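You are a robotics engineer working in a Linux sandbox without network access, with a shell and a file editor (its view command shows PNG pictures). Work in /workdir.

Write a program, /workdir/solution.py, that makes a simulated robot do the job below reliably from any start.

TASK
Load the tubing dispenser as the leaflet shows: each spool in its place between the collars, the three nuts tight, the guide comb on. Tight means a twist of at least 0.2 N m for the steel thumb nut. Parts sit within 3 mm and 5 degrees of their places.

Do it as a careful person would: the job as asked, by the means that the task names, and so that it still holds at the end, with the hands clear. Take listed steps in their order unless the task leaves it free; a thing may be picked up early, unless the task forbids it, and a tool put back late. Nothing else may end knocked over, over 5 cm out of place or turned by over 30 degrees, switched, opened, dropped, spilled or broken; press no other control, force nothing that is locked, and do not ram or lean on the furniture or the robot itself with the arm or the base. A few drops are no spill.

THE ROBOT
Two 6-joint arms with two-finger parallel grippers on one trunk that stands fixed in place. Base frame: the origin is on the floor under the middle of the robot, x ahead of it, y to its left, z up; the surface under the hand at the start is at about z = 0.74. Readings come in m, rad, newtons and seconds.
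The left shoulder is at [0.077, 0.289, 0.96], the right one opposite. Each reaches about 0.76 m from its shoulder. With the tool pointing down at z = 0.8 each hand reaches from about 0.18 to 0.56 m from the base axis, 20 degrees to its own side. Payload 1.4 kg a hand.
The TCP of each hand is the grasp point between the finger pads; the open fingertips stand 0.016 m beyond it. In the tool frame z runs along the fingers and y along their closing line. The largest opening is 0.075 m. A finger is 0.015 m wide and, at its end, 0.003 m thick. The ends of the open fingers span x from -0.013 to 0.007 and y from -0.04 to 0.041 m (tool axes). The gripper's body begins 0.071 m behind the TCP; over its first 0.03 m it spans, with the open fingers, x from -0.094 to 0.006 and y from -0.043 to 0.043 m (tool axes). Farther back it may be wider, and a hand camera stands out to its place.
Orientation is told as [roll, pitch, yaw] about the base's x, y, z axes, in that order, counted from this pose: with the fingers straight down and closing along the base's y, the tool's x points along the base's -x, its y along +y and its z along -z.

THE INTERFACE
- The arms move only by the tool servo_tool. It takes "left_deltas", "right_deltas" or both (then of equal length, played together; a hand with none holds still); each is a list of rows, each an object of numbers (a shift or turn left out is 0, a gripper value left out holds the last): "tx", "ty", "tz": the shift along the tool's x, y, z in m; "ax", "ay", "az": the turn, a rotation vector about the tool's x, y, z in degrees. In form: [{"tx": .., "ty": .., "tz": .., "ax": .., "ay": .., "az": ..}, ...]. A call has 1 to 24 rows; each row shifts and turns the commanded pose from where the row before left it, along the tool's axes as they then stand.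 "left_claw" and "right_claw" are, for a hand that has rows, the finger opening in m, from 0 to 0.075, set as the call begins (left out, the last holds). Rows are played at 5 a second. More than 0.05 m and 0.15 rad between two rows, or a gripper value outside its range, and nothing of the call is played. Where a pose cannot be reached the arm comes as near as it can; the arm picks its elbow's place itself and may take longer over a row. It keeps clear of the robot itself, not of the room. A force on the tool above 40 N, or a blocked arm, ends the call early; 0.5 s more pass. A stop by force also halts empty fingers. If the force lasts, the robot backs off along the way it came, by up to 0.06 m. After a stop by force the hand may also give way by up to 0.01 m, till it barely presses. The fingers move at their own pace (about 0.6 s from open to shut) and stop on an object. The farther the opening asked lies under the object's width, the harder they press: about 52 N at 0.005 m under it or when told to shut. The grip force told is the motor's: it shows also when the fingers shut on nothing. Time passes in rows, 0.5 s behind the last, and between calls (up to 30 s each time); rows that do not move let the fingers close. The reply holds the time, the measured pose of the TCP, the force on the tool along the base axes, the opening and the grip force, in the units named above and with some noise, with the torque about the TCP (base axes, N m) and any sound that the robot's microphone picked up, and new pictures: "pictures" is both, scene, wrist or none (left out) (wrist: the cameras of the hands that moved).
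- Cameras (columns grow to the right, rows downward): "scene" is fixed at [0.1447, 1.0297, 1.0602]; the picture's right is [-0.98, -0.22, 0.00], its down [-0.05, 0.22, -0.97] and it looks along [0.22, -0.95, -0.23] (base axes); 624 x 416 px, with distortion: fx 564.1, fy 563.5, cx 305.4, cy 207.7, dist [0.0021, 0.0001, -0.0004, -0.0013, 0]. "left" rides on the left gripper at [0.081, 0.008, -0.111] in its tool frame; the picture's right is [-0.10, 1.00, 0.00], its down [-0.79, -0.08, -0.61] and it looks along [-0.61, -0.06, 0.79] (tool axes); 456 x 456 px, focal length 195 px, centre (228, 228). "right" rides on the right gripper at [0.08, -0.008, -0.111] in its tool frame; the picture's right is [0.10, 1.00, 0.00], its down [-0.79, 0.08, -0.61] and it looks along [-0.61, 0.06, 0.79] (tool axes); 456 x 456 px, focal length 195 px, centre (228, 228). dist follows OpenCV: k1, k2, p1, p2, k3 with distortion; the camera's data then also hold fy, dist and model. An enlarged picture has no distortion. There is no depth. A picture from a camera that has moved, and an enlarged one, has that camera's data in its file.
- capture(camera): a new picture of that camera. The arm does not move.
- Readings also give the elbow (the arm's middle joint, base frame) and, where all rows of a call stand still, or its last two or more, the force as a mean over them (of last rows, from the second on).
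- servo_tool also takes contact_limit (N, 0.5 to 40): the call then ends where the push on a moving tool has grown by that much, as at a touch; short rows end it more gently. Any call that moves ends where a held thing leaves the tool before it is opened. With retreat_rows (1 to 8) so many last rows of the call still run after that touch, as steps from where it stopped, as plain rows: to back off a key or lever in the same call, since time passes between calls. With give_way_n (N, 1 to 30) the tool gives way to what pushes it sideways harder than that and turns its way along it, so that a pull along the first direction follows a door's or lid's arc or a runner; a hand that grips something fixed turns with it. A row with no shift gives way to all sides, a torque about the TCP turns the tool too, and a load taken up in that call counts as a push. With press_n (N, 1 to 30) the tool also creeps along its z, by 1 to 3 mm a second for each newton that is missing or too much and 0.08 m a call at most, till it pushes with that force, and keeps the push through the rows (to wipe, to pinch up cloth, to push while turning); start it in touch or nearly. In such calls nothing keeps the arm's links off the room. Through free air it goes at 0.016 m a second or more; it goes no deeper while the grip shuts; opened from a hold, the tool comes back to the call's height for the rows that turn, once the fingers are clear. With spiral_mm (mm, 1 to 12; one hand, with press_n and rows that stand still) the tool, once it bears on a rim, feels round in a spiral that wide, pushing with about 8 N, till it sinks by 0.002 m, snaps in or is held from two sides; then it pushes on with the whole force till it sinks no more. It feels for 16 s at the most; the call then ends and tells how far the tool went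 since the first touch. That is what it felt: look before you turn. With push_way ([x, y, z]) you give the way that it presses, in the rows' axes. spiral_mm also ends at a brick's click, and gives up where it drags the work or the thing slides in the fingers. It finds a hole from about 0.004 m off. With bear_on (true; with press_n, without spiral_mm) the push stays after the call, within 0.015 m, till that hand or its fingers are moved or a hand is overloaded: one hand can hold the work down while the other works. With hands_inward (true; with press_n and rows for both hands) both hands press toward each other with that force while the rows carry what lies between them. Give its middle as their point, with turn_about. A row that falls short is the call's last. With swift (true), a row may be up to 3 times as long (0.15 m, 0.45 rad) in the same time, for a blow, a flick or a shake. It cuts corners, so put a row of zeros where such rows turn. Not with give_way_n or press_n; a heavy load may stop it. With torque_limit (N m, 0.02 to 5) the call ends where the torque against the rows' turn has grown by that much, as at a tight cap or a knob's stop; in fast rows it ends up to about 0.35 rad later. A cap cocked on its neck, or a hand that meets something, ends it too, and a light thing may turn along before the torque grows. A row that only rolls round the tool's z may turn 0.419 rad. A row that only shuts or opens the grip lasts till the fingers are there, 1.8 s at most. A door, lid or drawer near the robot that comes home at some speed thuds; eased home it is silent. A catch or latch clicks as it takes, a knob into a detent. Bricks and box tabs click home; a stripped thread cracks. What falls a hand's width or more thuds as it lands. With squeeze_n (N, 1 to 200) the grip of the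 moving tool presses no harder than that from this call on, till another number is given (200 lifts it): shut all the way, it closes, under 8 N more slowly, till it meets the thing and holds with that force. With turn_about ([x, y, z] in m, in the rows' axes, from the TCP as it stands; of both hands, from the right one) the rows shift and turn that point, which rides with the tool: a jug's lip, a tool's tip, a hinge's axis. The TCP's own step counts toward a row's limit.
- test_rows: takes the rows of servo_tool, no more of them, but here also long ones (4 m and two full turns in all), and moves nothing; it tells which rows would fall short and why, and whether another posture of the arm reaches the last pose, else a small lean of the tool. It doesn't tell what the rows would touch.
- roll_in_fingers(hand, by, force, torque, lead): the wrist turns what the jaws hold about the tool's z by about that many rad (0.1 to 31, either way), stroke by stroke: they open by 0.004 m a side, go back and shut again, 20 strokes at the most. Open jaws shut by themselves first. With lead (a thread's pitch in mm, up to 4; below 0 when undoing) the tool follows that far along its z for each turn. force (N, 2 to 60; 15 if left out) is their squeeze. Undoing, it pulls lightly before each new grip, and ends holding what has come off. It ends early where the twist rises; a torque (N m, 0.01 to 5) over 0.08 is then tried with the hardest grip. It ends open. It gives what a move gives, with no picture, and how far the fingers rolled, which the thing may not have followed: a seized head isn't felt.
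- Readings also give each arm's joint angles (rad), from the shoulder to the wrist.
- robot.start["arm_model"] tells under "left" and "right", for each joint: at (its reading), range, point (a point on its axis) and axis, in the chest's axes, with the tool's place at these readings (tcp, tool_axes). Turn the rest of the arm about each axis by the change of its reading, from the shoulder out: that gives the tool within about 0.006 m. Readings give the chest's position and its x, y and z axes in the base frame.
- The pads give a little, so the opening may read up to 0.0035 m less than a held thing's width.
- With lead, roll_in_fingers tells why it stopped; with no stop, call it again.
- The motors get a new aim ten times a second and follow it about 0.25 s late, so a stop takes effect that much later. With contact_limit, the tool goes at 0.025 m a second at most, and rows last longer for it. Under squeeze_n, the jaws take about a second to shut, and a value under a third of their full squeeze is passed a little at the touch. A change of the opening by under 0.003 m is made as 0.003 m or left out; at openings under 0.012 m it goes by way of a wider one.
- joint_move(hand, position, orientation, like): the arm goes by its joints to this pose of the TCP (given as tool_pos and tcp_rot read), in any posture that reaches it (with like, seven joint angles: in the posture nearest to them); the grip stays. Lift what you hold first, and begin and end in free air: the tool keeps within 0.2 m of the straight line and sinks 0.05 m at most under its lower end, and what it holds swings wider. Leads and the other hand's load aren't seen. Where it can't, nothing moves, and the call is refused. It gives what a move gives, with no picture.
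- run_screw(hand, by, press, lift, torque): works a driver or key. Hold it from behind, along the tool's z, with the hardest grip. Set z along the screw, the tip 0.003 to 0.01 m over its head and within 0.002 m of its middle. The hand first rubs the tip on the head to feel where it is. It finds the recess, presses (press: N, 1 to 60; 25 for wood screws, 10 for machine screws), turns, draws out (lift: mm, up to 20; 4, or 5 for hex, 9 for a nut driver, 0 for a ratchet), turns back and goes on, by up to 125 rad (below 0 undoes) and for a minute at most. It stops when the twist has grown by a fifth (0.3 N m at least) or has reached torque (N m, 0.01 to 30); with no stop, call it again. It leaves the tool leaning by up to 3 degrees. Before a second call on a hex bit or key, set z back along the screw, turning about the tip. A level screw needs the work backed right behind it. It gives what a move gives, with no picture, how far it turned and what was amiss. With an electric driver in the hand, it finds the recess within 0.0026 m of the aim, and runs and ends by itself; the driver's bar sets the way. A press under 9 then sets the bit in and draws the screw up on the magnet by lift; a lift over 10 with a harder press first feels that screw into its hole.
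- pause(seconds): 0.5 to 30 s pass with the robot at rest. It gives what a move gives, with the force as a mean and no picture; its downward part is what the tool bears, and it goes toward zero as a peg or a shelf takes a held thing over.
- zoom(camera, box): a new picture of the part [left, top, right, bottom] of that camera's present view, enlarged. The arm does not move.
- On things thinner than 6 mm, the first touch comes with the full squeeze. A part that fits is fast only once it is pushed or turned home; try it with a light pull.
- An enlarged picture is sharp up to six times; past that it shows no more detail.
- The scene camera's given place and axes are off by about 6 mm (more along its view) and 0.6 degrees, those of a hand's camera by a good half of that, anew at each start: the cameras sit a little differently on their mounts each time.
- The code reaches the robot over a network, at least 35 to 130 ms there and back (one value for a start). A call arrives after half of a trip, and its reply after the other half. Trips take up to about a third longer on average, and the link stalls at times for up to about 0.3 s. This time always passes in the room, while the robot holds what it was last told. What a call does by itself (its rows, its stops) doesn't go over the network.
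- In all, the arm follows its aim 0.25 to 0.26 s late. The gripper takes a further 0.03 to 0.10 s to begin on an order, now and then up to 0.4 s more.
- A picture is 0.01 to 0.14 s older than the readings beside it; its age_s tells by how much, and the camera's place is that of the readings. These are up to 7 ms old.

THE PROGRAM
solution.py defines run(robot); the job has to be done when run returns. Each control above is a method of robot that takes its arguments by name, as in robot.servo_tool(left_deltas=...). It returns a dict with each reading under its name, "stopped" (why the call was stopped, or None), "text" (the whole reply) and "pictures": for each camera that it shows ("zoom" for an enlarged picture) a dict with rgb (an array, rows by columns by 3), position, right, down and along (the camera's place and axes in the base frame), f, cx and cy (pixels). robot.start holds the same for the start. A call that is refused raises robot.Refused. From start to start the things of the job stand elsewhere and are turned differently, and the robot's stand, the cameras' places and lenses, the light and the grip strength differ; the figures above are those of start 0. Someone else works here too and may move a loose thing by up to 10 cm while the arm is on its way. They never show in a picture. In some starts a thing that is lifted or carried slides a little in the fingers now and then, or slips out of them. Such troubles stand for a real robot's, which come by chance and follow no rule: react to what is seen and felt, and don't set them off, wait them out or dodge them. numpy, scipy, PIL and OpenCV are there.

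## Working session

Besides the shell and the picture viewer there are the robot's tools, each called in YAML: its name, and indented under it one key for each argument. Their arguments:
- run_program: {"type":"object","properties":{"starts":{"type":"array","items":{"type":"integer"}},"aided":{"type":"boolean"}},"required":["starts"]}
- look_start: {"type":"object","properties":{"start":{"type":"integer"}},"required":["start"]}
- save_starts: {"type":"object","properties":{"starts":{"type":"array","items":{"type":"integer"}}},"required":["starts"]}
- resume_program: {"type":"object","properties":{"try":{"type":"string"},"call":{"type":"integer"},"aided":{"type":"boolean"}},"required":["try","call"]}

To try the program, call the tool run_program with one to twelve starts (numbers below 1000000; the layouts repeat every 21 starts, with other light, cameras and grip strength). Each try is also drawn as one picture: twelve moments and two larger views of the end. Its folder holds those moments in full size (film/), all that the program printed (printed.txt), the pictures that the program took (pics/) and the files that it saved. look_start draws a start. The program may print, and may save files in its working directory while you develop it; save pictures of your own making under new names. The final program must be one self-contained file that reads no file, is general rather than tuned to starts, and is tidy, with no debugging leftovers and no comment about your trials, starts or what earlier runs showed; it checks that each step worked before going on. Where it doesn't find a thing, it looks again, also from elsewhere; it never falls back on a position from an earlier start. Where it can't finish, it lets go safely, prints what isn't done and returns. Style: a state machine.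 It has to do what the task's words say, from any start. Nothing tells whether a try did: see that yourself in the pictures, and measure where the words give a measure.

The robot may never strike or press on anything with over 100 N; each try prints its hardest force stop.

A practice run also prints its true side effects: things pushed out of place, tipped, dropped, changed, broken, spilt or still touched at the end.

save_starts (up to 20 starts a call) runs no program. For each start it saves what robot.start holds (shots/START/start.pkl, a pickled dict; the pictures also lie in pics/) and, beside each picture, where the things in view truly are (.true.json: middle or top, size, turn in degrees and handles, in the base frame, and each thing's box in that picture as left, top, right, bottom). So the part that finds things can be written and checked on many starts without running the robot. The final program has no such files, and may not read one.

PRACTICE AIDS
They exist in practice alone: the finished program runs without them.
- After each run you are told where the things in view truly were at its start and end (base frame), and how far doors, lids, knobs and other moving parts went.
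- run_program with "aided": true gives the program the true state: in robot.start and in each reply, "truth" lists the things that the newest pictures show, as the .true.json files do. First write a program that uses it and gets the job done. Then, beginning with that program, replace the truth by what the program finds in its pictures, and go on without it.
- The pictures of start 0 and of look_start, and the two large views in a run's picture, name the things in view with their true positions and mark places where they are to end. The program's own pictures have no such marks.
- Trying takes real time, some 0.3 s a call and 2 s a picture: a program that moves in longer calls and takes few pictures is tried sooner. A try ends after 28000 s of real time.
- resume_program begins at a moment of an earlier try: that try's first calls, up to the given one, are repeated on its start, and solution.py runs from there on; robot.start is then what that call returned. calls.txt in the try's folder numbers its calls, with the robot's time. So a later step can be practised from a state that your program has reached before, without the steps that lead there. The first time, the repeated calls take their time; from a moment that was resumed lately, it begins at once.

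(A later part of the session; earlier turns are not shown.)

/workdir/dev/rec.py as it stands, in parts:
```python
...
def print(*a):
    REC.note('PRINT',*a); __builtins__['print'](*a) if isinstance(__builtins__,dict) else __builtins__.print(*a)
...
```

run_program:
  starts: [1,2,3,8,9,11]
  aided: true

```text
start 1: the program ran to its end; ended at 443 s after 255 calls; force stops 0; side effects: none; picture: runs/046_start1/film.png
truly, at the start (base frame, m): brass foot collar middle [0.385, -0.141, 0.75], turned -98.0 degrees; brass foot collar middle [0.376, -0.202, 0.75], turned -98.0 degrees; brass foot collar middle [0.367, -0.264, 0.75], turned -98.0 degrees; black tubing spool middle [0.392, 0.416, 0.762], turned 4.0 degrees; red tubing spool middle [0.347, 0.3, 0.762], turned -156.0 degrees; blue tubing spool middle [0.472, 0.451, 0.762], turned 44.0 degrees; black spacer middle [0.446, -0.15, 0.753], turned -98.0 degrees; black spacer middle [0.437, -0.211, 0.753], turned -98.0 degrees; black spacer middle [0.428, -0.273, 0.753], turned -98.0 degrees; yellow tubing spool middle [0.508, 0.371, 0.762], turned -76.0 degrees; green tubing spool middle [0.311, 0.381, 0.762], turned -36.0 degrees; orange tubing spool middle [0.427, 0.335, 0.762], turned -116.0 degrees; white brake collar middle [0.508, -0.159, 0.75], turned -98.0 degrees; white brake collar middle [0.499, -0.22, 0.75], turned -98.0 degrees; white brake collar middle [0.49, -0.282, 0.75], turned -98.0 degrees; top bar middle [0.285, 0.059, 0.746], turned -86.0 degrees
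truly, at the end (base frame, m): brass foot collar middle [0.385, -0.141, 0.75], turned -98.0 degrees; brass foot collar middle [0.376, -0.202, 0.75], turned -98.0 degrees; brass foot collar middle [0.367, -0.264, 0.75], turned -98.0 degrees; black tubing spool middle [0.392, 0.416, 0.762], turned 4.0 degrees; red tubing spool middle [0.347, 0.3, 0.762], turned -156.0 degrees; blue tubing spool middle [0.472, 0.451, 0.762], turned 44.0 degrees; black spacer middle [0.45, -0.153, 0.753], turned -110.0 degrees; black spacer middle [0.437, -0.211, 0.753], turned -98.0 degrees; black spacer middle [0.428, -0.273, 0.753], turned -98.0 degrees; yellow tubing spool middle [0.508, 0.371, 0.762], turned -76.0 degrees; green tubing spool middle [0.311, 0.381, 0.762], turned -36.0 degrees; orange tubing spool middle [0.427, 0.335, 0.762], turned -116.0 degrees; white brake collar middle [0.508, -0.159, 0.75], turned -98.0 degrees; white brake collar middle [0.499, -0.22, 0.75], turned -98.0 degrees; white brake collar middle [0.49, -0.282, 0.75], turned -98.0 degrees; top bar middle [0.285, 0.059, 0.746], turned -86.0 degrees
DROP comb at 35 ok [] 8 [260.  35. 739.]
DROP comb at 56 ok [] 12 [327.  49. 739.]
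DROP comb at 81 ok [88] 47 [578.  20. 740.]
Step 20: the fallen comb is out of reach.
Step 20: the fallen comb is out of reach.
Step 20: the fallen comb is out of reach.
Step 20: the fallen comb is out of reach.
Step 20: the fallen comb is out of reach.
DROP comb at 140 FAILED [] 113 [403. -17. 761.]
placed 0 tight 0 calls 255 real 611 s

start 2: the program ran to its end; ended at 657 s after 333 calls; force stops 0; side effects: none; picture: runs/046_start2/film.png
truly, at the start (base frame, m): brass foot collar middle [0.401, -0.223, 0.75], turned -101.0 degrees; brass foot collar middle [0.389, -0.284, 0.75], turned -101.0 degrees; brass foot collar middle [0.378, -0.345, 0.75], turned -101.0 degrees; black tubing spool middle [0.528, 0.359, 0.762], turned -16.0 degrees; red tubing spool middle [0.446, 0.266, 0.762], turned -176.0 degrees; blue tubing spool middle [0.616, 0.365, 0.762], turned 24.0 degrees; black spacer middle [0.462, -0.235, 0.753], turned -101.0 degrees; yellow tubing spool middle [0.622, 0.277, 0.762], turned -96.0 degrees; green tubing spool middle [0.44, 0.353, 0.762], turned -56.0 degrees; orange tubing spool middle [0.534, 0.271, 0.762], turned -136.0 degrees; white brake collar middle [0.523, -0.246, 0.75], turned -101.0 degrees; white brake collar middle [0.511, -0.307, 0.75], turned -101.0 degrees; white brake collar middle [0.5, -0.368, 0.75], turned -101.0 degrees; top bar middle [0.676, -0.074, 0.746], turned 89.0 degrees; tube guide comb middle [0.424, 0.042, 0.755], turned -81.0 degrees; steel thumb nut middle [0.584, -0.258, 0.751], turned -101.0 degrees
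truly, at the end (base frame, m): brass foot collar middle [0.401, -0.223, 0.75], turned -101.0 degrees; brass foot collar middle [0.389, -0.284, 0.75], turned -101.0 degrees; brass foot collar middle [0.378, -0.345, 0.75], turned -101.0 degrees; black tubing spool middle [0.528, 0.359, 0.762], turned -16.0 degrees; red tubing spool middle [0.446, 0.266, 0.762], turned -176.0 degrees; blue tubing spool middle [0.616, 0.365, 0.762], turned 24.0 degrees; black spacer middle [0.462, -0.235, 0.753], turned -101.0 degrees; black spacer middle [0.45, -0.296, 0.753], turned -101.0 degrees; black spacer middle [0.439, -0.356, 0.753], turned -101.0 degrees; yellow tubing spool middle [0.622, 0.277, 0.762], turned -96.0 degrees; green tubing spool middle [0.44, 0.353, 0.762], turned -56.0 degrees; orange tubing spool middle [0.534, 0.271, 0.762], turned -136.0 degrees; white brake collar middle [0.523, -0.246, 0.75], turned -101.0 degrees; white brake collar middle [0.511, -0.307, 0.75], turned -101.0 degrees; white brake collar middle [0.5, -0.368, 0.75], turned -101.0 degrees; top bar middle [0.676, -0.074, 0.746], turned 89.0 degrees
Step 20: no comb is to be found.
Step 20: no comb is to be found.
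Step 20: no comb is to be found.
Step 20: no comb is to be found.
Step 20: no comb is to be found.
DROP comb at 33 FAILED [] 298 [421.  18. 825.]
placed 0 tight 0 calls 333 real 960 s

start 3: the program ran to its end; ended at 394 s after 216 calls; force stops 0; side effects: none; picture: runs/046_start3/film.png
truly, at the start (base frame, m): brass foot collar middle [0.421, -0.114, 0.75], turned -76.0 degrees; brass foot collar middle [0.436, -0.174, 0.75], turned -76.0 degrees; brass foot collar middle [0.451, -0.234, 0.75], turned -76.0 degrees; black tubing spool middle [0.437, 0.495, 0.762], turned -30.0 degrees; red tubing spool middle [0.335, 0.425, 0.762], turned 170.0 degrees; blue tubing spool middle [0.524, 0.48, 0.762], turned 10.0 degrees; black spacer middle [0.482, -0.099, 0.753], turned -76.0 degrees; black spacer middle [0.496, -0.159, 0.753], turned -76.0 degrees; black spacer middle [0.511, -0.22, 0.753], turned -76.0 degrees; yellow tubing spool middle [0.508, 0.393, 0.762], turned -110.0 degrees; green tubing spool middle [0.351, 0.511, 0.762], turned -70.0 degrees; orange tubing spool middle [0.422, 0.409, 0.762], turned -150.0 degrees; white brake collar middle [0.542, -0.084, 0.75], turned -76.0 degrees; white brake collar middle [0.557, -0.145, 0.75], turned -76.0 degrees; white brake collar middle [0.571, -0.205, 0.75], turned -76.0 degrees; top bar middle [0.34, 0.153, 0.746], turned -89.0 degrees
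truly, at the end (base frame, m): brass foot collar middle [0.421, -0.114, 0.75], turned -76.0 degrees; brass foot collar middle [0.436, -0.174, 0.75], turned -76.0 degrees; brass foot collar middle [0.451, -0.234, 0.75], turned -76.0 degrees; black tubing spool middle [0.437, 0.495, 0.762], turned -30.0 degrees; red tubing spool middle [0.335, 0.425, 0.762], turned 170.0 degrees; blue tubing spool middle [0.524, 0.48, 0.762], turned 10.0 degrees; black spacer middle [0.482, -0.099, 0.753], turned -76.0 degrees; black spacer middle [0.496, -0.159, 0.753], turned -76.0 degrees; black spacer middle [0.511, -0.22, 0.753], turned -76.0 degrees; yellow tubing spool middle [0.508, 0.393, 0.762], turned -110.0 degrees; green tubing spool middle [0.351, 0.511, 0.762], turned -70.0 degrees; orange tubing spool middle [0.422, 0.409, 0.762], turned -150.0 degrees; white brake collar middle [0.542, -0.084, 0.75], turned -76.0 degrees; white brake collar middle [0.557, -0.145, 0.75], turned -76.0 degrees; white brake collar middle [0.571, -0.205, 0.75], turned -76.0 degrees; top bar middle [0.341, 0.153, 0.746], turned -88.0 degrees
DROP comb at 33 ok [] 7 [312.  58. 741.]
Step 20: the comb is not where it was.
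Step 20: the right arm was stopped in row 5 (right hand): the held thing left the tool; the commanded pose is now the measured one.
DROP comb at 53 FAILED [88, 88, 89] 161 [ 258. -249.  784.]
placed 0 tight 0 calls 216 real 535 s

start 8: the program ran to its end; ended at 325 s after 202 calls; force stops 0; side effects: none; picture: runs/046_start8/film.png
truly, at the start (base frame, m): brass foot collar middle [0.389, -0.282, 0.75], turned -74.0 degrees; brass foot collar middle [0.407, -0.341, 0.75], turned -74.0 degrees; brass foot collar middle [0.424, -0.401, 0.75], turned -74.0 degrees; black tubing spool middle [0.465, 0.411, 0.762], turned -6.0 degrees; red tubing spool middle [0.401, 0.304, 0.762], turned -166.0 degrees; blue tubing spool middle [0.55, 0.432, 0.762], turned 34.0 degrees; black spacer middle [0.449, -0.264, 0.753], turned -74.0 degrees; black spacer middle [0.466, -0.324, 0.753], turned -74.0 degrees; black spacer middle [0.483, -0.384, 0.753], turned -74.0 degrees; yellow tubing spool middle [0.571, 0.347, 0.762], turned -86.0 degrees; green tubing spool middle [0.379, 0.389, 0.762], turned -46.0 degrees; orange tubing spool middle [0.486, 0.325, 0.762], turned -126.0 degrees; white brake collar middle [0.508, -0.247, 0.75], turned -74.0 degrees; white brake collar middle [0.526, -0.307, 0.75], turned -74.0 degrees; white brake collar middle [0.543, -0.366, 0.75], turned -74.0 degrees; top bar middle [0.658, 0.07, 0.746], turned 86.0 degrees
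truly, at the end (base frame, m): brass foot collar middle [0.389, -0.282, 0.75], turned -74.0 degrees; brass foot collar middle [0.407, -0.341, 0.75], turned -74.0 degrees; brass foot collar middle [0.424, -0.401, 0.75], turned -74.0 degrees; black tubing spool middle [0.465, 0.411, 0.762], turned -6.0 degrees; red tubing spool middle [0.401, 0.304, 0.762], turned -166.0 degrees; blue tubing spool middle [0.55, 0.432, 0.762], turned 34.0 degrees; black spacer middle [0.449, -0.264, 0.753], turned -74.0 degrees; black spacer middle [0.466, -0.324, 0.753], turned -74.0 degrees; black spacer middle [0.483, -0.384, 0.753], turned -74.0 degrees; yellow tubing spool middle [0.571, 0.347, 0.762], turned -86.0 degrees; green tubing spool middle [0.379, 0.389, 0.762], turned -46.0 degrees; orange tubing spool middle [0.486, 0.325, 0.762], turned -126.0 degrees; white brake collar middle [0.508, -0.247, 0.75], turned -74.0 degrees; white brake collar middle [0.526, -0.307, 0.75], turned -74.0 degrees; white brake collar middle [0.543, -0.366, 0.75], turned -74.0 degrees; top bar middle [0.658, 0.07, 0.746], turned 86.0 degrees
DROP comb at 33 FAILED [92, 90, 91, 91] 167 [374. 133. 748.]
placed 0 tight 0 calls 202 real 420 s

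start 9: the program ran to its end; ended at 178 s after 110 calls; force stops 0; side effects: none; picture: runs/046_start9/film.png
truly, at the start (base frame, m): brass foot collar middle [0.498, -0.128, 0.75], turned -109.0 degrees; brass foot collar middle [0.478, -0.187, 0.75], turned -109.0 degrees; brass foot collar middle [0.459, -0.246, 0.75], turned -109.0 degrees; black tubing spool middle [0.484, 0.445, 0.762], turned -29.0 degrees; red tubing spool middle [0.384, 0.371, 0.762], turned 171.0 degrees; blue tubing spool middle [0.571, 0.431, 0.762], turned 11.0 degrees; black spacer middle [0.557, -0.148, 0.753], turned -109.0 degrees; black spacer middle [0.537, -0.207, 0.753], turned -109.0 degrees; black spacer middle [0.517, -0.265, 0.753], turned -109.0 degrees; yellow tubing spool middle [0.558, 0.345, 0.762], turned -109.0 degrees; green tubing spool middle [0.397, 0.458, 0.762], turned -69.0 degrees; orange tubing spool middle [0.471, 0.358, 0.762], turned -149.0 degrees; white brake collar middle [0.616, -0.168, 0.75], turned -109.0 degrees; white brake collar middle [0.596, -0.227, 0.75], turned -109.0 degrees; white brake collar middle [0.576, -0.285, 0.75], turned -109.0 degrees; top bar middle [0.422, 0.114, 0.746], turned -95.0 degrees
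truly, at the end (base frame, m): brass foot collar middle [0.498, -0.128, 0.75], turned -109.0 degrees; brass foot collar middle [0.478, -0.187, 0.75], turned -109.0 degrees; brass foot collar middle [0.459, -0.246, 0.75], turned -109.0 degrees; black tubing spool middle [0.484, 0.445, 0.762], turned -29.0 degrees; red tubing spool middle [0.384, 0.371, 0.762], turned 171.0 degrees; blue tubing spool middle [0.571, 0.431, 0.762], turned 11.0 degrees; black spacer middle [0.557, -0.148, 0.753], turned -109.0 degrees; black spacer middle [0.537, -0.207, 0.753], turned -109.0 degrees; black spacer middle [0.517, -0.265, 0.753], turned -109.0 degrees; yellow tubing spool middle [0.558, 0.345, 0.762], turned -109.0 degrees; green tubing spool middle [0.397, 0.458, 0.762], turned -69.0 degrees; orange tubing spool middle [0.471, 0.358, 0.762], turned -149.0 degrees; white brake collar middle [0.616, -0.168, 0.75], turned -109.0 degrees; white brake collar middle [0.596, -0.227, 0.75], turned -109.0 degrees; white brake collar middle [0.576, -0.285, 0.75], turned -109.0 degrees; top bar middle [0.422, 0.114, 0.746], turned -95.0 degrees
DROP comb at 33 ok [] 7 [378.  36. 740.]
DROP comb at 52 ok [] 7 [413. -11. 751.]
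comb the comb is not where it was
comb the comb is not where it was
comb the comb is not where it was
comb the comb is not where it was
comb the comb is not where it was
comb the comb is not where it was
comb the comb is not where it was
comb the comb is not where it was
comb the comb is not where it was
comb the comb is not where it was
placed 0 tight 0 calls 110 real 255 s

start 11: the program ran to its end; ended at 393 s after 243 calls; force stops 0; side effects: none; picture: runs/046_start11/film.png
truly, at the start (base frame, m): brass foot collar middle [0.437, -0.207, 0.75], turned -96.0 degrees; brass foot collar middle [0.431, -0.269, 0.75], turned -96.0 degrees; brass foot collar middle [0.425, -0.33, 0.75], turned -96.0 degrees; black tubing spool middle [0.541, 0.392, 0.762], turned -15.0 degrees; red tubing spool middle [0.46, 0.297, 0.762], turned -175.0 degrees; blue tubing spool middle [0.628, 0.399, 0.762], turned 25.0 degrees; black spacer middle [0.499, -0.213, 0.753], turned -96.0 degrees; black spacer middle [0.493, -0.275, 0.753], turned -96.0 degrees; black spacer middle [0.487, -0.337, 0.753], turned -96.0 degrees; yellow tubing spool middle [0.636, 0.311, 0.762], turned -95.0 degrees; green tubing spool middle [0.453, 0.385, 0.762], turned -55.0 degrees; orange tubing spool middle [0.548, 0.304, 0.762], turned -135.0 degrees; white brake collar middle [0.561, -0.219, 0.75], turned -96.0 degrees; white brake collar middle [0.555, -0.281, 0.75], turned -96.0 degrees; white brake collar middle [0.548, -0.343, 0.75], turned -96.0 degrees; top bar middle [0.425, -0.023, 0.746], turned -80.0 degrees
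truly, at the end (base frame, m): brass foot collar middle [0.437, -0.207, 0.75], turned -96.0 degrees; brass foot collar middle [0.431, -0.269, 0.75], turned -96.0 degrees; brass foot collar middle [0.425, -0.33, 0.75], turned -96.0 degrees; black tubing spool middle [0.541, 0.392, 0.762], turned -15.0 degrees; red tubing spool middle [0.46, 0.297, 0.762], turned -175.0 degrees; blue tubing spool middle [0.628, 0.399, 0.762], turned 25.0 degrees; black spacer middle [0.499, -0.213, 0.753], turned -96.0 degrees; black spacer middle [0.493, -0.275, 0.753], turned -96.0 degrees; black spacer middle [0.487, -0.337, 0.753], turned -96.0 degrees; yellow tubing spool middle [0.636, 0.311, 0.762], turned -95.0 degrees; green tubing spool middle [0.453, 0.385, 0.762], turned -55.0 degrees; orange tubing spool middle [0.548, 0.304, 0.762], turned -135.0 degrees; white brake collar middle [0.561, -0.219, 0.75], turned -96.0 degrees; white brake collar middle [0.555, -0.281, 0.75], turned -96.0 degrees; white brake collar middle [0.548, -0.343, 0.75], turned -96.0 degrees; top bar middle [0.424, -0.023, 0.746], turned -80.0 degrees
DROP comb at 33 ok [] 8 [367.  34. 740.]
DROP comb at 53 ok [] 8 [372.  20. 740.]
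DROP comb at 74 ok [91] 43 [ 324. -280.  741.]
DROP comb at 129 ok [] 7 [ 419. -136.  755.]
DROP comb at 148 ok [13] 41 [380. 100. 740.]
DROP comb at 201 ok [] 8 [417.  95. 750.]
comb the comb is not under the fingers
comb the comb is not where it was
comb the comb is not where it was
comb the comb is not where it was
comb the comb is not where it was
comb the comb is not where it was
placed 0 tight 0 calls 243 real 519 s
```

```bash
cd /workdir; for s in 3 8; do echo == $s; grep "== approach\|PRINT\|lie \|confirm comb\|land\|STOPPED\|SOUND" runs/046_start$s/notes.txt | awk '/DROPPED/{n++} n>=('$s'==3?2:1)' | cut -c1-150 | head -44; done; python3 - <<'EOF'
from PIL import Image
import glob
ims=[Image.open(sorted(glob.glob(f'/workdir/runs/046_start{s}/film/*.png'))[-1]).convert('RGB') for s in (1,2,3,8,9,11)]
print([i.size for i in ims], sorted(glob.glob('/workdir/runs/046_start1/film/*'))[-4:])
EOF
```

```text
== 3
[53] PRINT DROPPED comb [324.3  58.9 787.2]
[61]    lie 0.45 [355.3  51.5 744.6] [99.3 -9.2  7. ]
[65]    lie 0.80 [350.8  58.  760.3] [99.7 -7.1  1.6]
[65]    lie 0.80 [350.5  57.5 760.3] [99.7 -7.1  1.4]
[69]    lie 0.67 [350.1  56.3 761.2] [99.8 -6.6  0.3]
[69]    lie 0.67 [349.3  57.1 761.5] [99.8 -6.6 -0.2]
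[69]    lie 0.67 [349.2  57.1 761.5] [99.8 -6.6 -0.2]
[118] == approach comb right tilt 20 ->20 merit 0.94 right [33.7  6.2 75.9] [ 32.6 -18.6] lean 88 -> 88
[122]    confirm comb [83.8]
[124]    confirm comb [78.4]
[125]    land [0.7 0.3] high [-1.6]
[135]    lie 0.71 [ 342.4 -179.3  749.2] [91.9 39.4 -0.2]
[135]    lie 0.70 [ 342.9 -179.4  749.2] [91.9 39.5 -0.1]
[152] == approach comb right tilt 30 ->50 merit 0.66 right [ 33.  -18.4  74.8] [ 33.8 -18.1] lean 88 -> 8
[156]    confirm comb [3.3 0.4]
[156] PRINT Step 20: the comb is not where it was.
[173]    lie 0.81 [ 273.9 -244.2  747.5] [95.5 29.6  0.3]
[188]    lie 0.62 [ 274.  -244.7  752.8] [95.5 29.6  0.6]
[205] == approach comb right tilt 30 ->50 merit 0.40 right [ 26.  -24.9  75.3] [ 33.8 -18.1] lean 89 -> 9
[209]    confirm comb [64.1]
[211]    confirm comb [56.2 56.6]
[212]    land [-1. -1.] high [-1.5]
[214] STOPPED stopped in row 5 (right hand): the held thing left the tool; the commanded pose is now the measured one
[214] PRINT Step 20: the right arm was stopped in row 5 (right hand): the held thing left the tool; the commanded pose is now the measured one.
[214] PRINT DROP comb at 53 FAILED [88, 88, 89] 161 [ 258. -249.  784.]
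== 8
[33] PRINT DROPPED comb [360.5  94.2 793.9]
[37]    lie 0.68 [338.2  96.8 748.3] [-99.6  -9.4   0.6]
[38]    lie 0.72 [338.   96.8 748.5] [-99.6  -9.3   0.1]
[41]    lie 0.74 [338.7  96.  748.6] [-99.6  -9.3   0.3]
[41]    lie 0.74 [338.7  96.  748.6] [-99.6  -9.3   0.3]
[41]    lie 0.74 [338.6  95.8 748.6] [-99.6  -9.3   0.2]
[58] == approach comb left tilt 10 ->10 merit 1.03 right [35.3  9.8 74.9] [37.3 11.2] lean 92 -> 92
[61]    confirm comb [84.6]
[63]    confirm comb [86.7]
[64]    land [-1.3 -0.4] high [5.4]
[66]    land [0.4 2.4] high [2.9]
[76]    lie 0.79 [361.7 119.4 747.7] [-85.7  51.5   0.4]
[76]    lie 0.80 [361.9 119.7 747.7] [-85.7  51.5   0.3]
[94] == approach comb left tilt 10 ->10 merit 1.19 right [37.5 11.2 74.8] [37.3 13.3] lean 90 -> 90
[97]    confirm comb [89.6]
[99]    confirm comb [89.5]
[100]    land [ 1.  -0.4] high [2.5]
[110]    lie 0.78 [361.6 139.3 747. ] [-88.4  46.7   0.4]
[110]    lie 0.80 [361.8 139.1 747. ] [-88.4  46.7   0.4]
[128] == approach comb left tilt 10 ->10 merit 1.19 right [37.4 13.3 74.8] [37.3 11.2] lean 91 -> 91
[131]    confirm comb [85.]
[133]    confirm comb [89.7]
[134]    land [-0.2  1. ] high [3.3]
[136]    land [0.  0.3] high [2.]
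[146]    lie 0.80 [360.8 119.2 747.6] [-86.   51.    0.4]
[146]    lie 0.79 [360.8 119.1 747.6] [-86.   51.    0.5]
[164] == approach comb left tilt 10 ->10 merit 1.18 right [37.4 11.2 74.8] [37.3 13.3] lean 91 -> 91
[167]    confirm comb [84.6]
[169]    confirm comb [89.6]
[170]    land [-1.1  1.1] high [3.1]
[172]    land [-1.   0.3] high [1.1]
[182]    lie 0.80 [361.7 139.8 746.9] [-88.3  46.9  -0. ]
[182]    lie 0.79 [361.8 140.1 746.9] [-88.3  46.8  -0. ]
[200] PRINT DROP comb at 33 FAILED [92, 90, 91, 91] 167 [374. 133. 748.]
[(640, 400), (640, 400), (640, 400), (640, 400), (640, 400), (640, 400)] ['/workdir/runs/046_start1/film/08_247s.png', '/workdir/runs/046_start1/film/09_314s.png', '/workdir/runs/046_start1/film/10_370s.png', '/workdir/runs/046_start1/film/11_443s.png']
```

```bash
cd /workdir; ls; ls src dev tmp | head -100; wc -l src/*.py; cat dev/build.sh; cat dev/x.py
```

```text
__pycache__
dev
pics
runs
shots
solution.py
src
start0
tmp
dev:
ba0.py
base0.py
base1.py
build.sh
dims.py
disc.py
ed.py
err0.py
err1.py
fing.py
fit0.py
jl.py
kin.py
lay.py
lib.py
meas.py
mont.py
n.sh
ov.py
r.py
reach.py
rec.py
replay.py
res.py
sh.sh
t1.py
t2.py
t3.py
t4.py
util.py
x.py
x2.py
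x_close.py
x_dither.py
x_drop.py
x_drop2.py
x_drop3.py
x_jm.py
x_probe.py
x_survey.py
zv.py

src:
a_geometry.py
b_shapes.py
c_belief.py
d_vision.py
d_vision2.py
e_motion.py
f_bench.py
g_plan.py
h_job.py

tmp:
006_start0_fit.pkl
006_start16_fit.pkl
a.png
a1.png
a2.png
a3.png
a4.png
b.png
b1.py
b2.py
b3.py
b4.py
bases.pkl
c1.py
c2.py
c3.py
col1.pkl
col2.pkl
d31.py
d7.py
d8.py
drift.py
e1.py
e10.py
e11.py
e12.py
e13.py
e2.py
e3.py
e4.py
e5.py
f_006_start0_00.png
f_006_start0_01.png
f_006_start0_02.png
f_006_start0_03.png
f_006_start0_04.png
f_006_start0_05.png
f_006_start0_06.png
f_006_start0_07.png
f_006_start0_08.png
f_006_start0_09.png
f_006_start0_10.png
f_006_start0_11.png
f_006_start0_12.png
f_006_start0_13.png
   179 src/a_geometry.py
   202 src/b_shapes.py
   159 src/c_belief.py
   213 src/d_vision.py
   219 src/d_vision2.py
   198 src/e_motion.py
   253 src/f_bench.py
   266 src/g_plan.py
   507 src/h_job.py
  2196 total
#!/bin/bash
# build.sh [extra files appended after src]
cd /workdir; cat src/*.py "$@" > solution.py; python3 -m py_compile solution.py && wc -l solution.py
MOST_TROUBLES=5
```

```bash
cd /workdir; diff -u tmp/src_043/h_job.py src/h_job.py | head -400; for f in a_geometry b_shapes c_belief d_vision d_vision2 e_motion f_bench g_plan; do diff -u tmp/src_043/$f.py src/$f.py; done
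```

```text
--- tmp/src_043/h_job.py	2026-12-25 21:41:16.662419617 +0000
+++ src/h_job.py	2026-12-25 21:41:16.744335563 +0000
@@ -5,6 +5,7 @@
 SEATED = np.array([0.4 * MM, 0.4 * MM, 0.7 * MM, 0.3 * DEG, 0.3 * DEG, 0.3 * DEG])
 NUDGED = np.array([1 * MM, 1 * MM, 0, 0, 0, 0.4 * DEG])
 RINGS = {kind for kind, _, _ in LAYERS}
+TOPPLING = RINGS | {"nut", "comb"}
 HOLES = {"bar": (RODS[0], RODS[-1]), "comb": PIN_YS}
 PITCH, ENOUGH_TWIST, AIMED_TWIST = 1.25 * MM, 0.32, 0.4
 MOST_TROUBLES = 12
@@ -73,7 +74,7 @@
                     if part.fallen:
                         bench.seek_fallen(view, part, guesses.setdefault(part, []))
         for part in bench.missing():
-            part.fallen = part.shape.round and not part.fallen
+            part.fallen = part.kind in TOPPLING and not part.fallen
             bench.misleading.clear()
         if not bench.base.known:
             raise Trouble("the base is not to be found")
@@ -100,7 +101,7 @@
         if over_seat and self.bench.base.known:
             return self.release
         if part.known and part not in self.placed:
-            part.fallen = part.shape.round and (part.fallen or part.holder is not None)
+            part.fallen = part.kind in TOPPLING and (part.fallen or part.holder is not None)
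             part.settle(part.world())
             self.forget([part])
         arm.grip(self.plan.grasp.opening, squeeze_n=200)
@@ -155,7 +156,7 @@
         upright = lean_of(part.world()) < UPRIGHT
         moved = self.plan is not None and self.plan.part is part and self.plan.aim == "right"
         self.plan = None
-        if not (upright and moved):
+        if not upright or (part.shape.round and not moved):
             self.bench.map_table(part)
             if not upright or self.bench.at_rim(part.place() + circle(part.shape.reach + 0.012, 0)[:, :3]):
                 self.plan = self.planner.righting(part)
--- tmp/src_043/b_shapes.py	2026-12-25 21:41:16.662514977 +0000
+++ src/b_shapes.py	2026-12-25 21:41:16.739800413 +0000
@@ -108,6 +108,7 @@
         self.solids, self.marks, self.underside, self.weight = solids, list(marks), list(underside), weight
         self.width, self.height = width * MM, height * MM
         self.round = reach is None
+        self.reversible = self.round and not underside
         self.reach = self.width / 2 if self.round else reach * MM
         if self.round:
             self.skin = np.vstack([circle(self.reach, z)[::2, :3] for z in (0, self.height / 2, self.height)])
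@@ -119,12 +120,12 @@
         return [edge for solid in self.solids for edge in solid.outlines(eye)] + self.marks + self.underside * int(from_below)
 
     def lies_alike(self, first, second):
-        """Whether a round thing looks about the same in these two poses."""
+        """Whether a thing lies about the same in these two poses."""
         middles, cos = [transform(pose, UP * self.height / 2) for pose in (first, second)], first[:3, 2] @ second[:3, 2]
-        return length(np.subtract(*middles)) < 0.015 and (cos if self.underside else abs(cos)) > 0.96
+        return length(np.subtract(*middles)) < 0.015 and (abs(cos) if self.reversible else cos) > 0.96
 
     def resting(self, place, axes):
-        """The pose with these axes in which a round thing rests on the level of place, with its middle over it."""
+        """The pose with these axes in which a thing rests on the level of place, with its middle over it."""
         middle = axes[:, 2] * self.height / 2
         return frame(place - (*middle[:2], (self.skin @ axes[2]).min()), axes)
 
@@ -193,6 +194,7 @@
 COMB = Shape([Box((-8, 8), (-120, 120), (0, 12), 0.4, REDDISH)]
              + [Box((-4, 4), (y - 2.9, y + 2.9), (11, 30), 1) for y in TEETH],
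              holes(3.6, 12, PIN_YS), 16, 30, reach=121, weight=0.9)
+COMB_LIES = [frame((-6 * MM * side, 0, 8 * MM * abs(side)), rot((0, side * np.pi / 2, 0))) for side in (0, -1, 1)]
 PLATFORM_FRONT = 172
 PLATFORM = Shape([Box((-200, PLATFORM_FRONT), (-445, 445), (790, 865))], reach=480)
 SHAPES = {"base": BASE, "brass collar": collar(26, 12, 0.5), "spacer": collar(28, 18, 0.15),
--- tmp/src_043/d_vision2.py	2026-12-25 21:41:16.662596227 +0000
+++ src/d_vision2.py	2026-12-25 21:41:16.740822043 +0000
@@ -108,6 +108,8 @@
 def odd_places(view, thing, others):
     """Places where something of a thing's size, and none of the others, stands out from the ground.
     Those that have its colour and are near its last place come first."""
+    if thing.kind == "comb":
+        return [pose[:3, 3] for _, pose in long_candidates(view, "comb")]
     size, level = 2.5 * MM, TABLE + 0.7 * thing.shape.height
     rgb, shown, places = from_above(view, level, size)
     points, side = np.insert(places[shown], 2, level, axis=1), int(thing.shape.width / size) | 1
@@ -120,13 +122,15 @@
 
 
 def is_edge_on(view, thing):
-    """Whether a round thing's circles look like lines, and so tell nothing."""
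+    """Whether a thing is round and its circles look like lines, and so tell nothing."""
     eye = transform(inverse(thing.world()), view.arm.camera()[:3, 3])
-    return abs(eye[2]) < 0.15 * length(eye)
+    return thing.shape.round and abs(eye[2]) < 0.15 * length(eye)
 
 
 def likely_lies(view, thing, place, others):
-    """The poses of a round thing near this place on the table, or on something there, whose edges lie best on the picture's."""
+    """The poses of a thing near this place on the table, or on something there, whose edges lie best on the picture's."""
+    if thing.kind == "comb":
+        return [pose @ lie for _, pose in long_candidates(view, "comb")[:1] for lie in COMB_LIES]
     shape, sight = thing.shape, view.arm.camera()[:3, 3] - place
     ticks, levels = np.linspace(-1, 1, 25) * shape.reach, np.linspace(0, max(shape.height, 0.024), 3)
     shifts = np.array([(x, y, 0) + sight * level / sight[2] for x, y, level in itertools.product(ticks, ticks, levels)])
@@ -159,7 +163,7 @@
 
 
 def all_round_score(view, thing, others):
-    """How well the picture shows a round thing's edges on all sides."""
+    """How well the picture shows a thing's edges on all sides."""
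     edges = Edges(view, [thing], others)
     if len(edges.rows) < 20 or is_edge_on(view, thing) or (thing.kind == "nut" and not top_is_plain(view, thing, others)):
         return 0.0
--- tmp/src_043/e_motion.py	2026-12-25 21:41:16.662201607 +0000
+++ src/e_motion.py	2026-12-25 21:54:19.741790792 +0000
@@ -39,7 +39,7 @@
     def begin_at(self, reply):
         """At the start, and after a stop of either arm, the commanded pose is the measured one."""
         self.read(reply)
-        self.aim, self.command = self.q, forward(self.q, self.side)[0]
+        self.aim, self.command, self.astray = self.q, forward(self.q, self.side)[0], False
 
     def load(self):
         return next((thing for thing in self.belief.members
@@ -71,15 +71,18 @@
                 if isinstance(member, Arm):
                     member.begin_at(self.reply)
             raise Trouble(f"the {self.name} arm was {self.reply['stopped']}")
-        if "out of reach" in self.reply["text"]:
+        if self.astray or "out of reach" in self.reply["text"]:
             self.regain()
 
     def regain(self):
-        """Commands the pose that the hand has, since a row that fell short leaves the commanded one unknown."""
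-        self.aim = self.q + self.lags(self.q)[0]
+        """Commands the pose that the hand has, since a row that fell short leaves the commanded one unknown.
+        If that is refused here, it is done after the next call."""
+        self.aim, self.astray = self.q + self.lags(self.q)[0], True
         self.command = forward(self.aim, self.side)[0]
-        self.read(self.robot.joint_move(hand=self.name, position=self.command[:3, 3].tolist(),
-                                        orientation=angles_of(self.command).tolist(), like=np.insert(self.aim, 2, 0).tolist()))
+        with contextlib.suppress(self.robot.Refused):
+            self.read(self.robot.joint_move(hand=self.name, position=self.command[:3, 3].tolist(),
+                                            orientation=angles_of(self.command).tolist(), like=np.insert(self.aim, 2, 0).tolist()))
+            self.astray = False
         REC.note("   PRINT regained", (self.aim - self.q) / MM)
 
     def grip(self, opening, **options):
--- tmp/src_043/f_bench.py	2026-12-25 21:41:16.662297137 +0000
+++ src/f_bench.py	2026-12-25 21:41:16.743099513 +0000
@@ -97,9 +97,9 @@
                                and (kind != "bar" or bar_holes_show(view, thing.world())))
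 
     def lies(self, view, thing, place, guesses):
-        """The lies of a round thing near this place that an enlarged picture bears out, the likeliest first,
+        """The lies of a thing near this place that an enlarged picture bears out, the likeliest first,
         each as its pose and the belief that goes with it."""
-        close = view.arm.look(place + 2.4 * thing.shape.skin)
+        close = view.arm.look(place + (2.4 if thing.shape.round else 1.3) * thing.shape.skin)
         before, fits = self.belief.snapshot(), []
         near = [pose for pose in guesses if length(pose[:2, 3] - place[:2]) < 1.5 * thing.shape.width]
         for pose in near[-4:] + likely_lies(close, thing, place, self.obstacles()):
@@ -113,7 +113,7 @@
         return [fit[1:] for fit in sorted(fits, key=lambda fit: -fit[0])]
 
     def seek_fallen(self, view, thing, guesses):
-        """Looks for a round thing that may lie in any way. It is found when its likeliest lie agrees with one of
+        """Looks for a thing that may lie in any way. It is found when its likeliest lie agrees with one of
         the guesses, which are what earlier views have borne out."""
         others, earlier = [other for other in self.obstacles() if other is not self.base], list(guesses)
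         places = [np.array([*pose[:2, 3], TABLE]) for pose in earlier[-1:] if view.frames(transform(pose, thing.shape.skin))]
@@ -123,7 +123,7 @@
             if lies and any(thing.shape.lies_alike(lies[0][0], pose) for pose in earlier):
                 self.belief.restore(lies[0][1])
                 if lean_of(thing.world()) < UPRIGHT:
-                    thing.settle(frame(thing.place()), RESTING + (0, 0, 3 * MM, 0, 0, 0))
+                    thing.settle(standing(*thing.place(), yaw_of(thing.world())), RESTING + (0, 0, 3 * MM, 0, 0, 0))
                 thing.doubt(TUMBLED / 2 * (lean_of(thing.world()) > 0))
                 return
             guesses += [pose for pose, _ in lies[1::-1]]
--- tmp/src_043/g_plan.py	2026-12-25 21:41:16.661826737 +0000
+++ src/g_plan.py	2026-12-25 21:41:16.743746563 +0000
@@ -186,15 +186,19 @@
         return Station(merit, arm, grasp, pose, pose) if link_room > 0.018 else None
 
     def holds_on_fallen(self, part):
-        """The stations that take a round part by its body, however it lies, with the pads about along its axis.
-        Where a tray's rim may run between the fingers, they stay over it if they can."""
+        """The stations that take a round part by its body, with the pads about along its axis, or the comb by its
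+        teeth, however they lie. Where a tray's rim may run between the fingers, they stay over it if they can."""
         pose, body, width = part.world(), part.shape.solids[0], GRASPS[part.kind][0].width
-        middle, axis = transform(pose, UP * (body.low + body.high) / 2), pose[:3, 2]
-        yaws = np.arctan2(axis[1], axis[0]) + np.arange(0, 360, 15) * DEG
+        axis = pose[:3, 2]
+        if part.shape.round:
+            middle, depth = transform(pose, UP * (body.low + body.high) / 2), (2 + 4 * length(axis[:2])) * MM
+            yaws = np.arctan2(axis[1], axis[0]) + np.arange(0, 360, 15) * DEG
+        else:
+            middle, depth, yaws = transform(pose, UP * 24 * MM), 5 * MM, yaw_of(pose) + np.array([0, np.pi])
         for arm, yaw, tilt in itertools.product(self.bench.arms, yaws, RIGHTING_TILTS):
-            axes, lowest = hand_axes(yaw, tilt), middle[2] - (2 + 4 * length(axis[:2])) * MM
+            axes, lowest = hand_axes(yaw, tilt), middle[2] - depth
             hand, askew = frame(middle - axes @ GRIP_POINT, axes), abs(axes[:, 1] @ axis)
-            astride = lowest < TRAY_RIM and self.bench.at_rim(middle + np.outer((-1, 1), axes[:, 1]) * (width / 2 + 0.012))
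+            astride = part.shape.round and lowest < TRAY_RIM and self.bench.at_rim(middle + np.outer((-1, 1), axes[:, 1]) * (width / 2 + 0.012))
             if astride and middle[2] > TRAY_RIM + 2 * MM:
                 lowest, astride = TRAY_RIM + MM, False
             hand = lifted(hand, max(lowest - transform(hand, finger_skin(width))[:, 2].min(), 0))
@@ -204,16 +208,17 @@
     def righting(self, part):
         """A plan that sets a fallen part down so that it comes to stand or, where one grasp can't turn it that far,
         so that it lies still on its rim or its top within easy reach. None if there is none."""
-        turns, spots = [], [spot[:3, 3] for spot in self.spots(part) if spot[0, 3] > NEAREST_RIGHTING]
+        turns, spots = [], [spot for spot in self.spots(part) if spot[0, 3] > NEAREST_RIGHTING]
         for source, tilt in itertools.product(filter(None, self.holds_on_fallen(part)), RIGHTING_TILTS):
             axes = hand_axes(0, tilt) @ source.grasp.hand[:3, :3].T
-            lean = lean_of(axes) if part.shape.underside else np.arccos(min(abs(axes[2, 2]), 1))
-            for lie, most in ((0, 23 * DEG if part.kind == "nut" else 36 * DEG), (np.pi / 2, 12 * DEG), (np.pi, 23 * DEG)):
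-                if abs(lean - lie) < most:
+            lean = np.arccos(min(abs(axes[2, 2]), 1)) if part.shape.reversible else lean_of(axes)
+            for lie, most in ((0, 36 * DEG if part.shape.reversible else 23 * DEG), (np.pi / 2, 12 * DEG), (np.pi, 23 * DEG)):
+                if abs(lean - lie) < most and (lie < np.pi or part.shape.round):
                     turns.append((source.merit - 2 * lie - 3 * abs(lean - lie) - 0.3 * abs(tilt - 15 * DEG), source, axes, lie))
         for _, source, axes, lie in sorted(turns, key=lambda turn: -turn[0])[:80]:
             arm, grasp = source.arm, source.grasp
-            places = [place for place in spots if not lie or arm.reach(place) < EASY_REACH]
+            places = [spot[:3, 3] for spot in spots if (not lie or arm.reach(spot[:3, 3]) < EASY_REACH)
+                      and (part.shape.round or abs(wrap(yaw_of(spot) - arm.bearing(spot[:3, 3]), np.pi)) < 5 * DEG)]
             for place in sorted(places, key=lambda place: length(place[:2] - (0.38, 0.15 * arm.side)))[:75:3]:
                 pose = part.shape.resting(place, rot(UP * arm.bearing(place)) @ axes)
                 pose = lifted(pose, max(TABLE + 3 * MM - transform(pose @ grasp.hand, finger_skin(grasp.width))[:, 2].min(), 0))
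```

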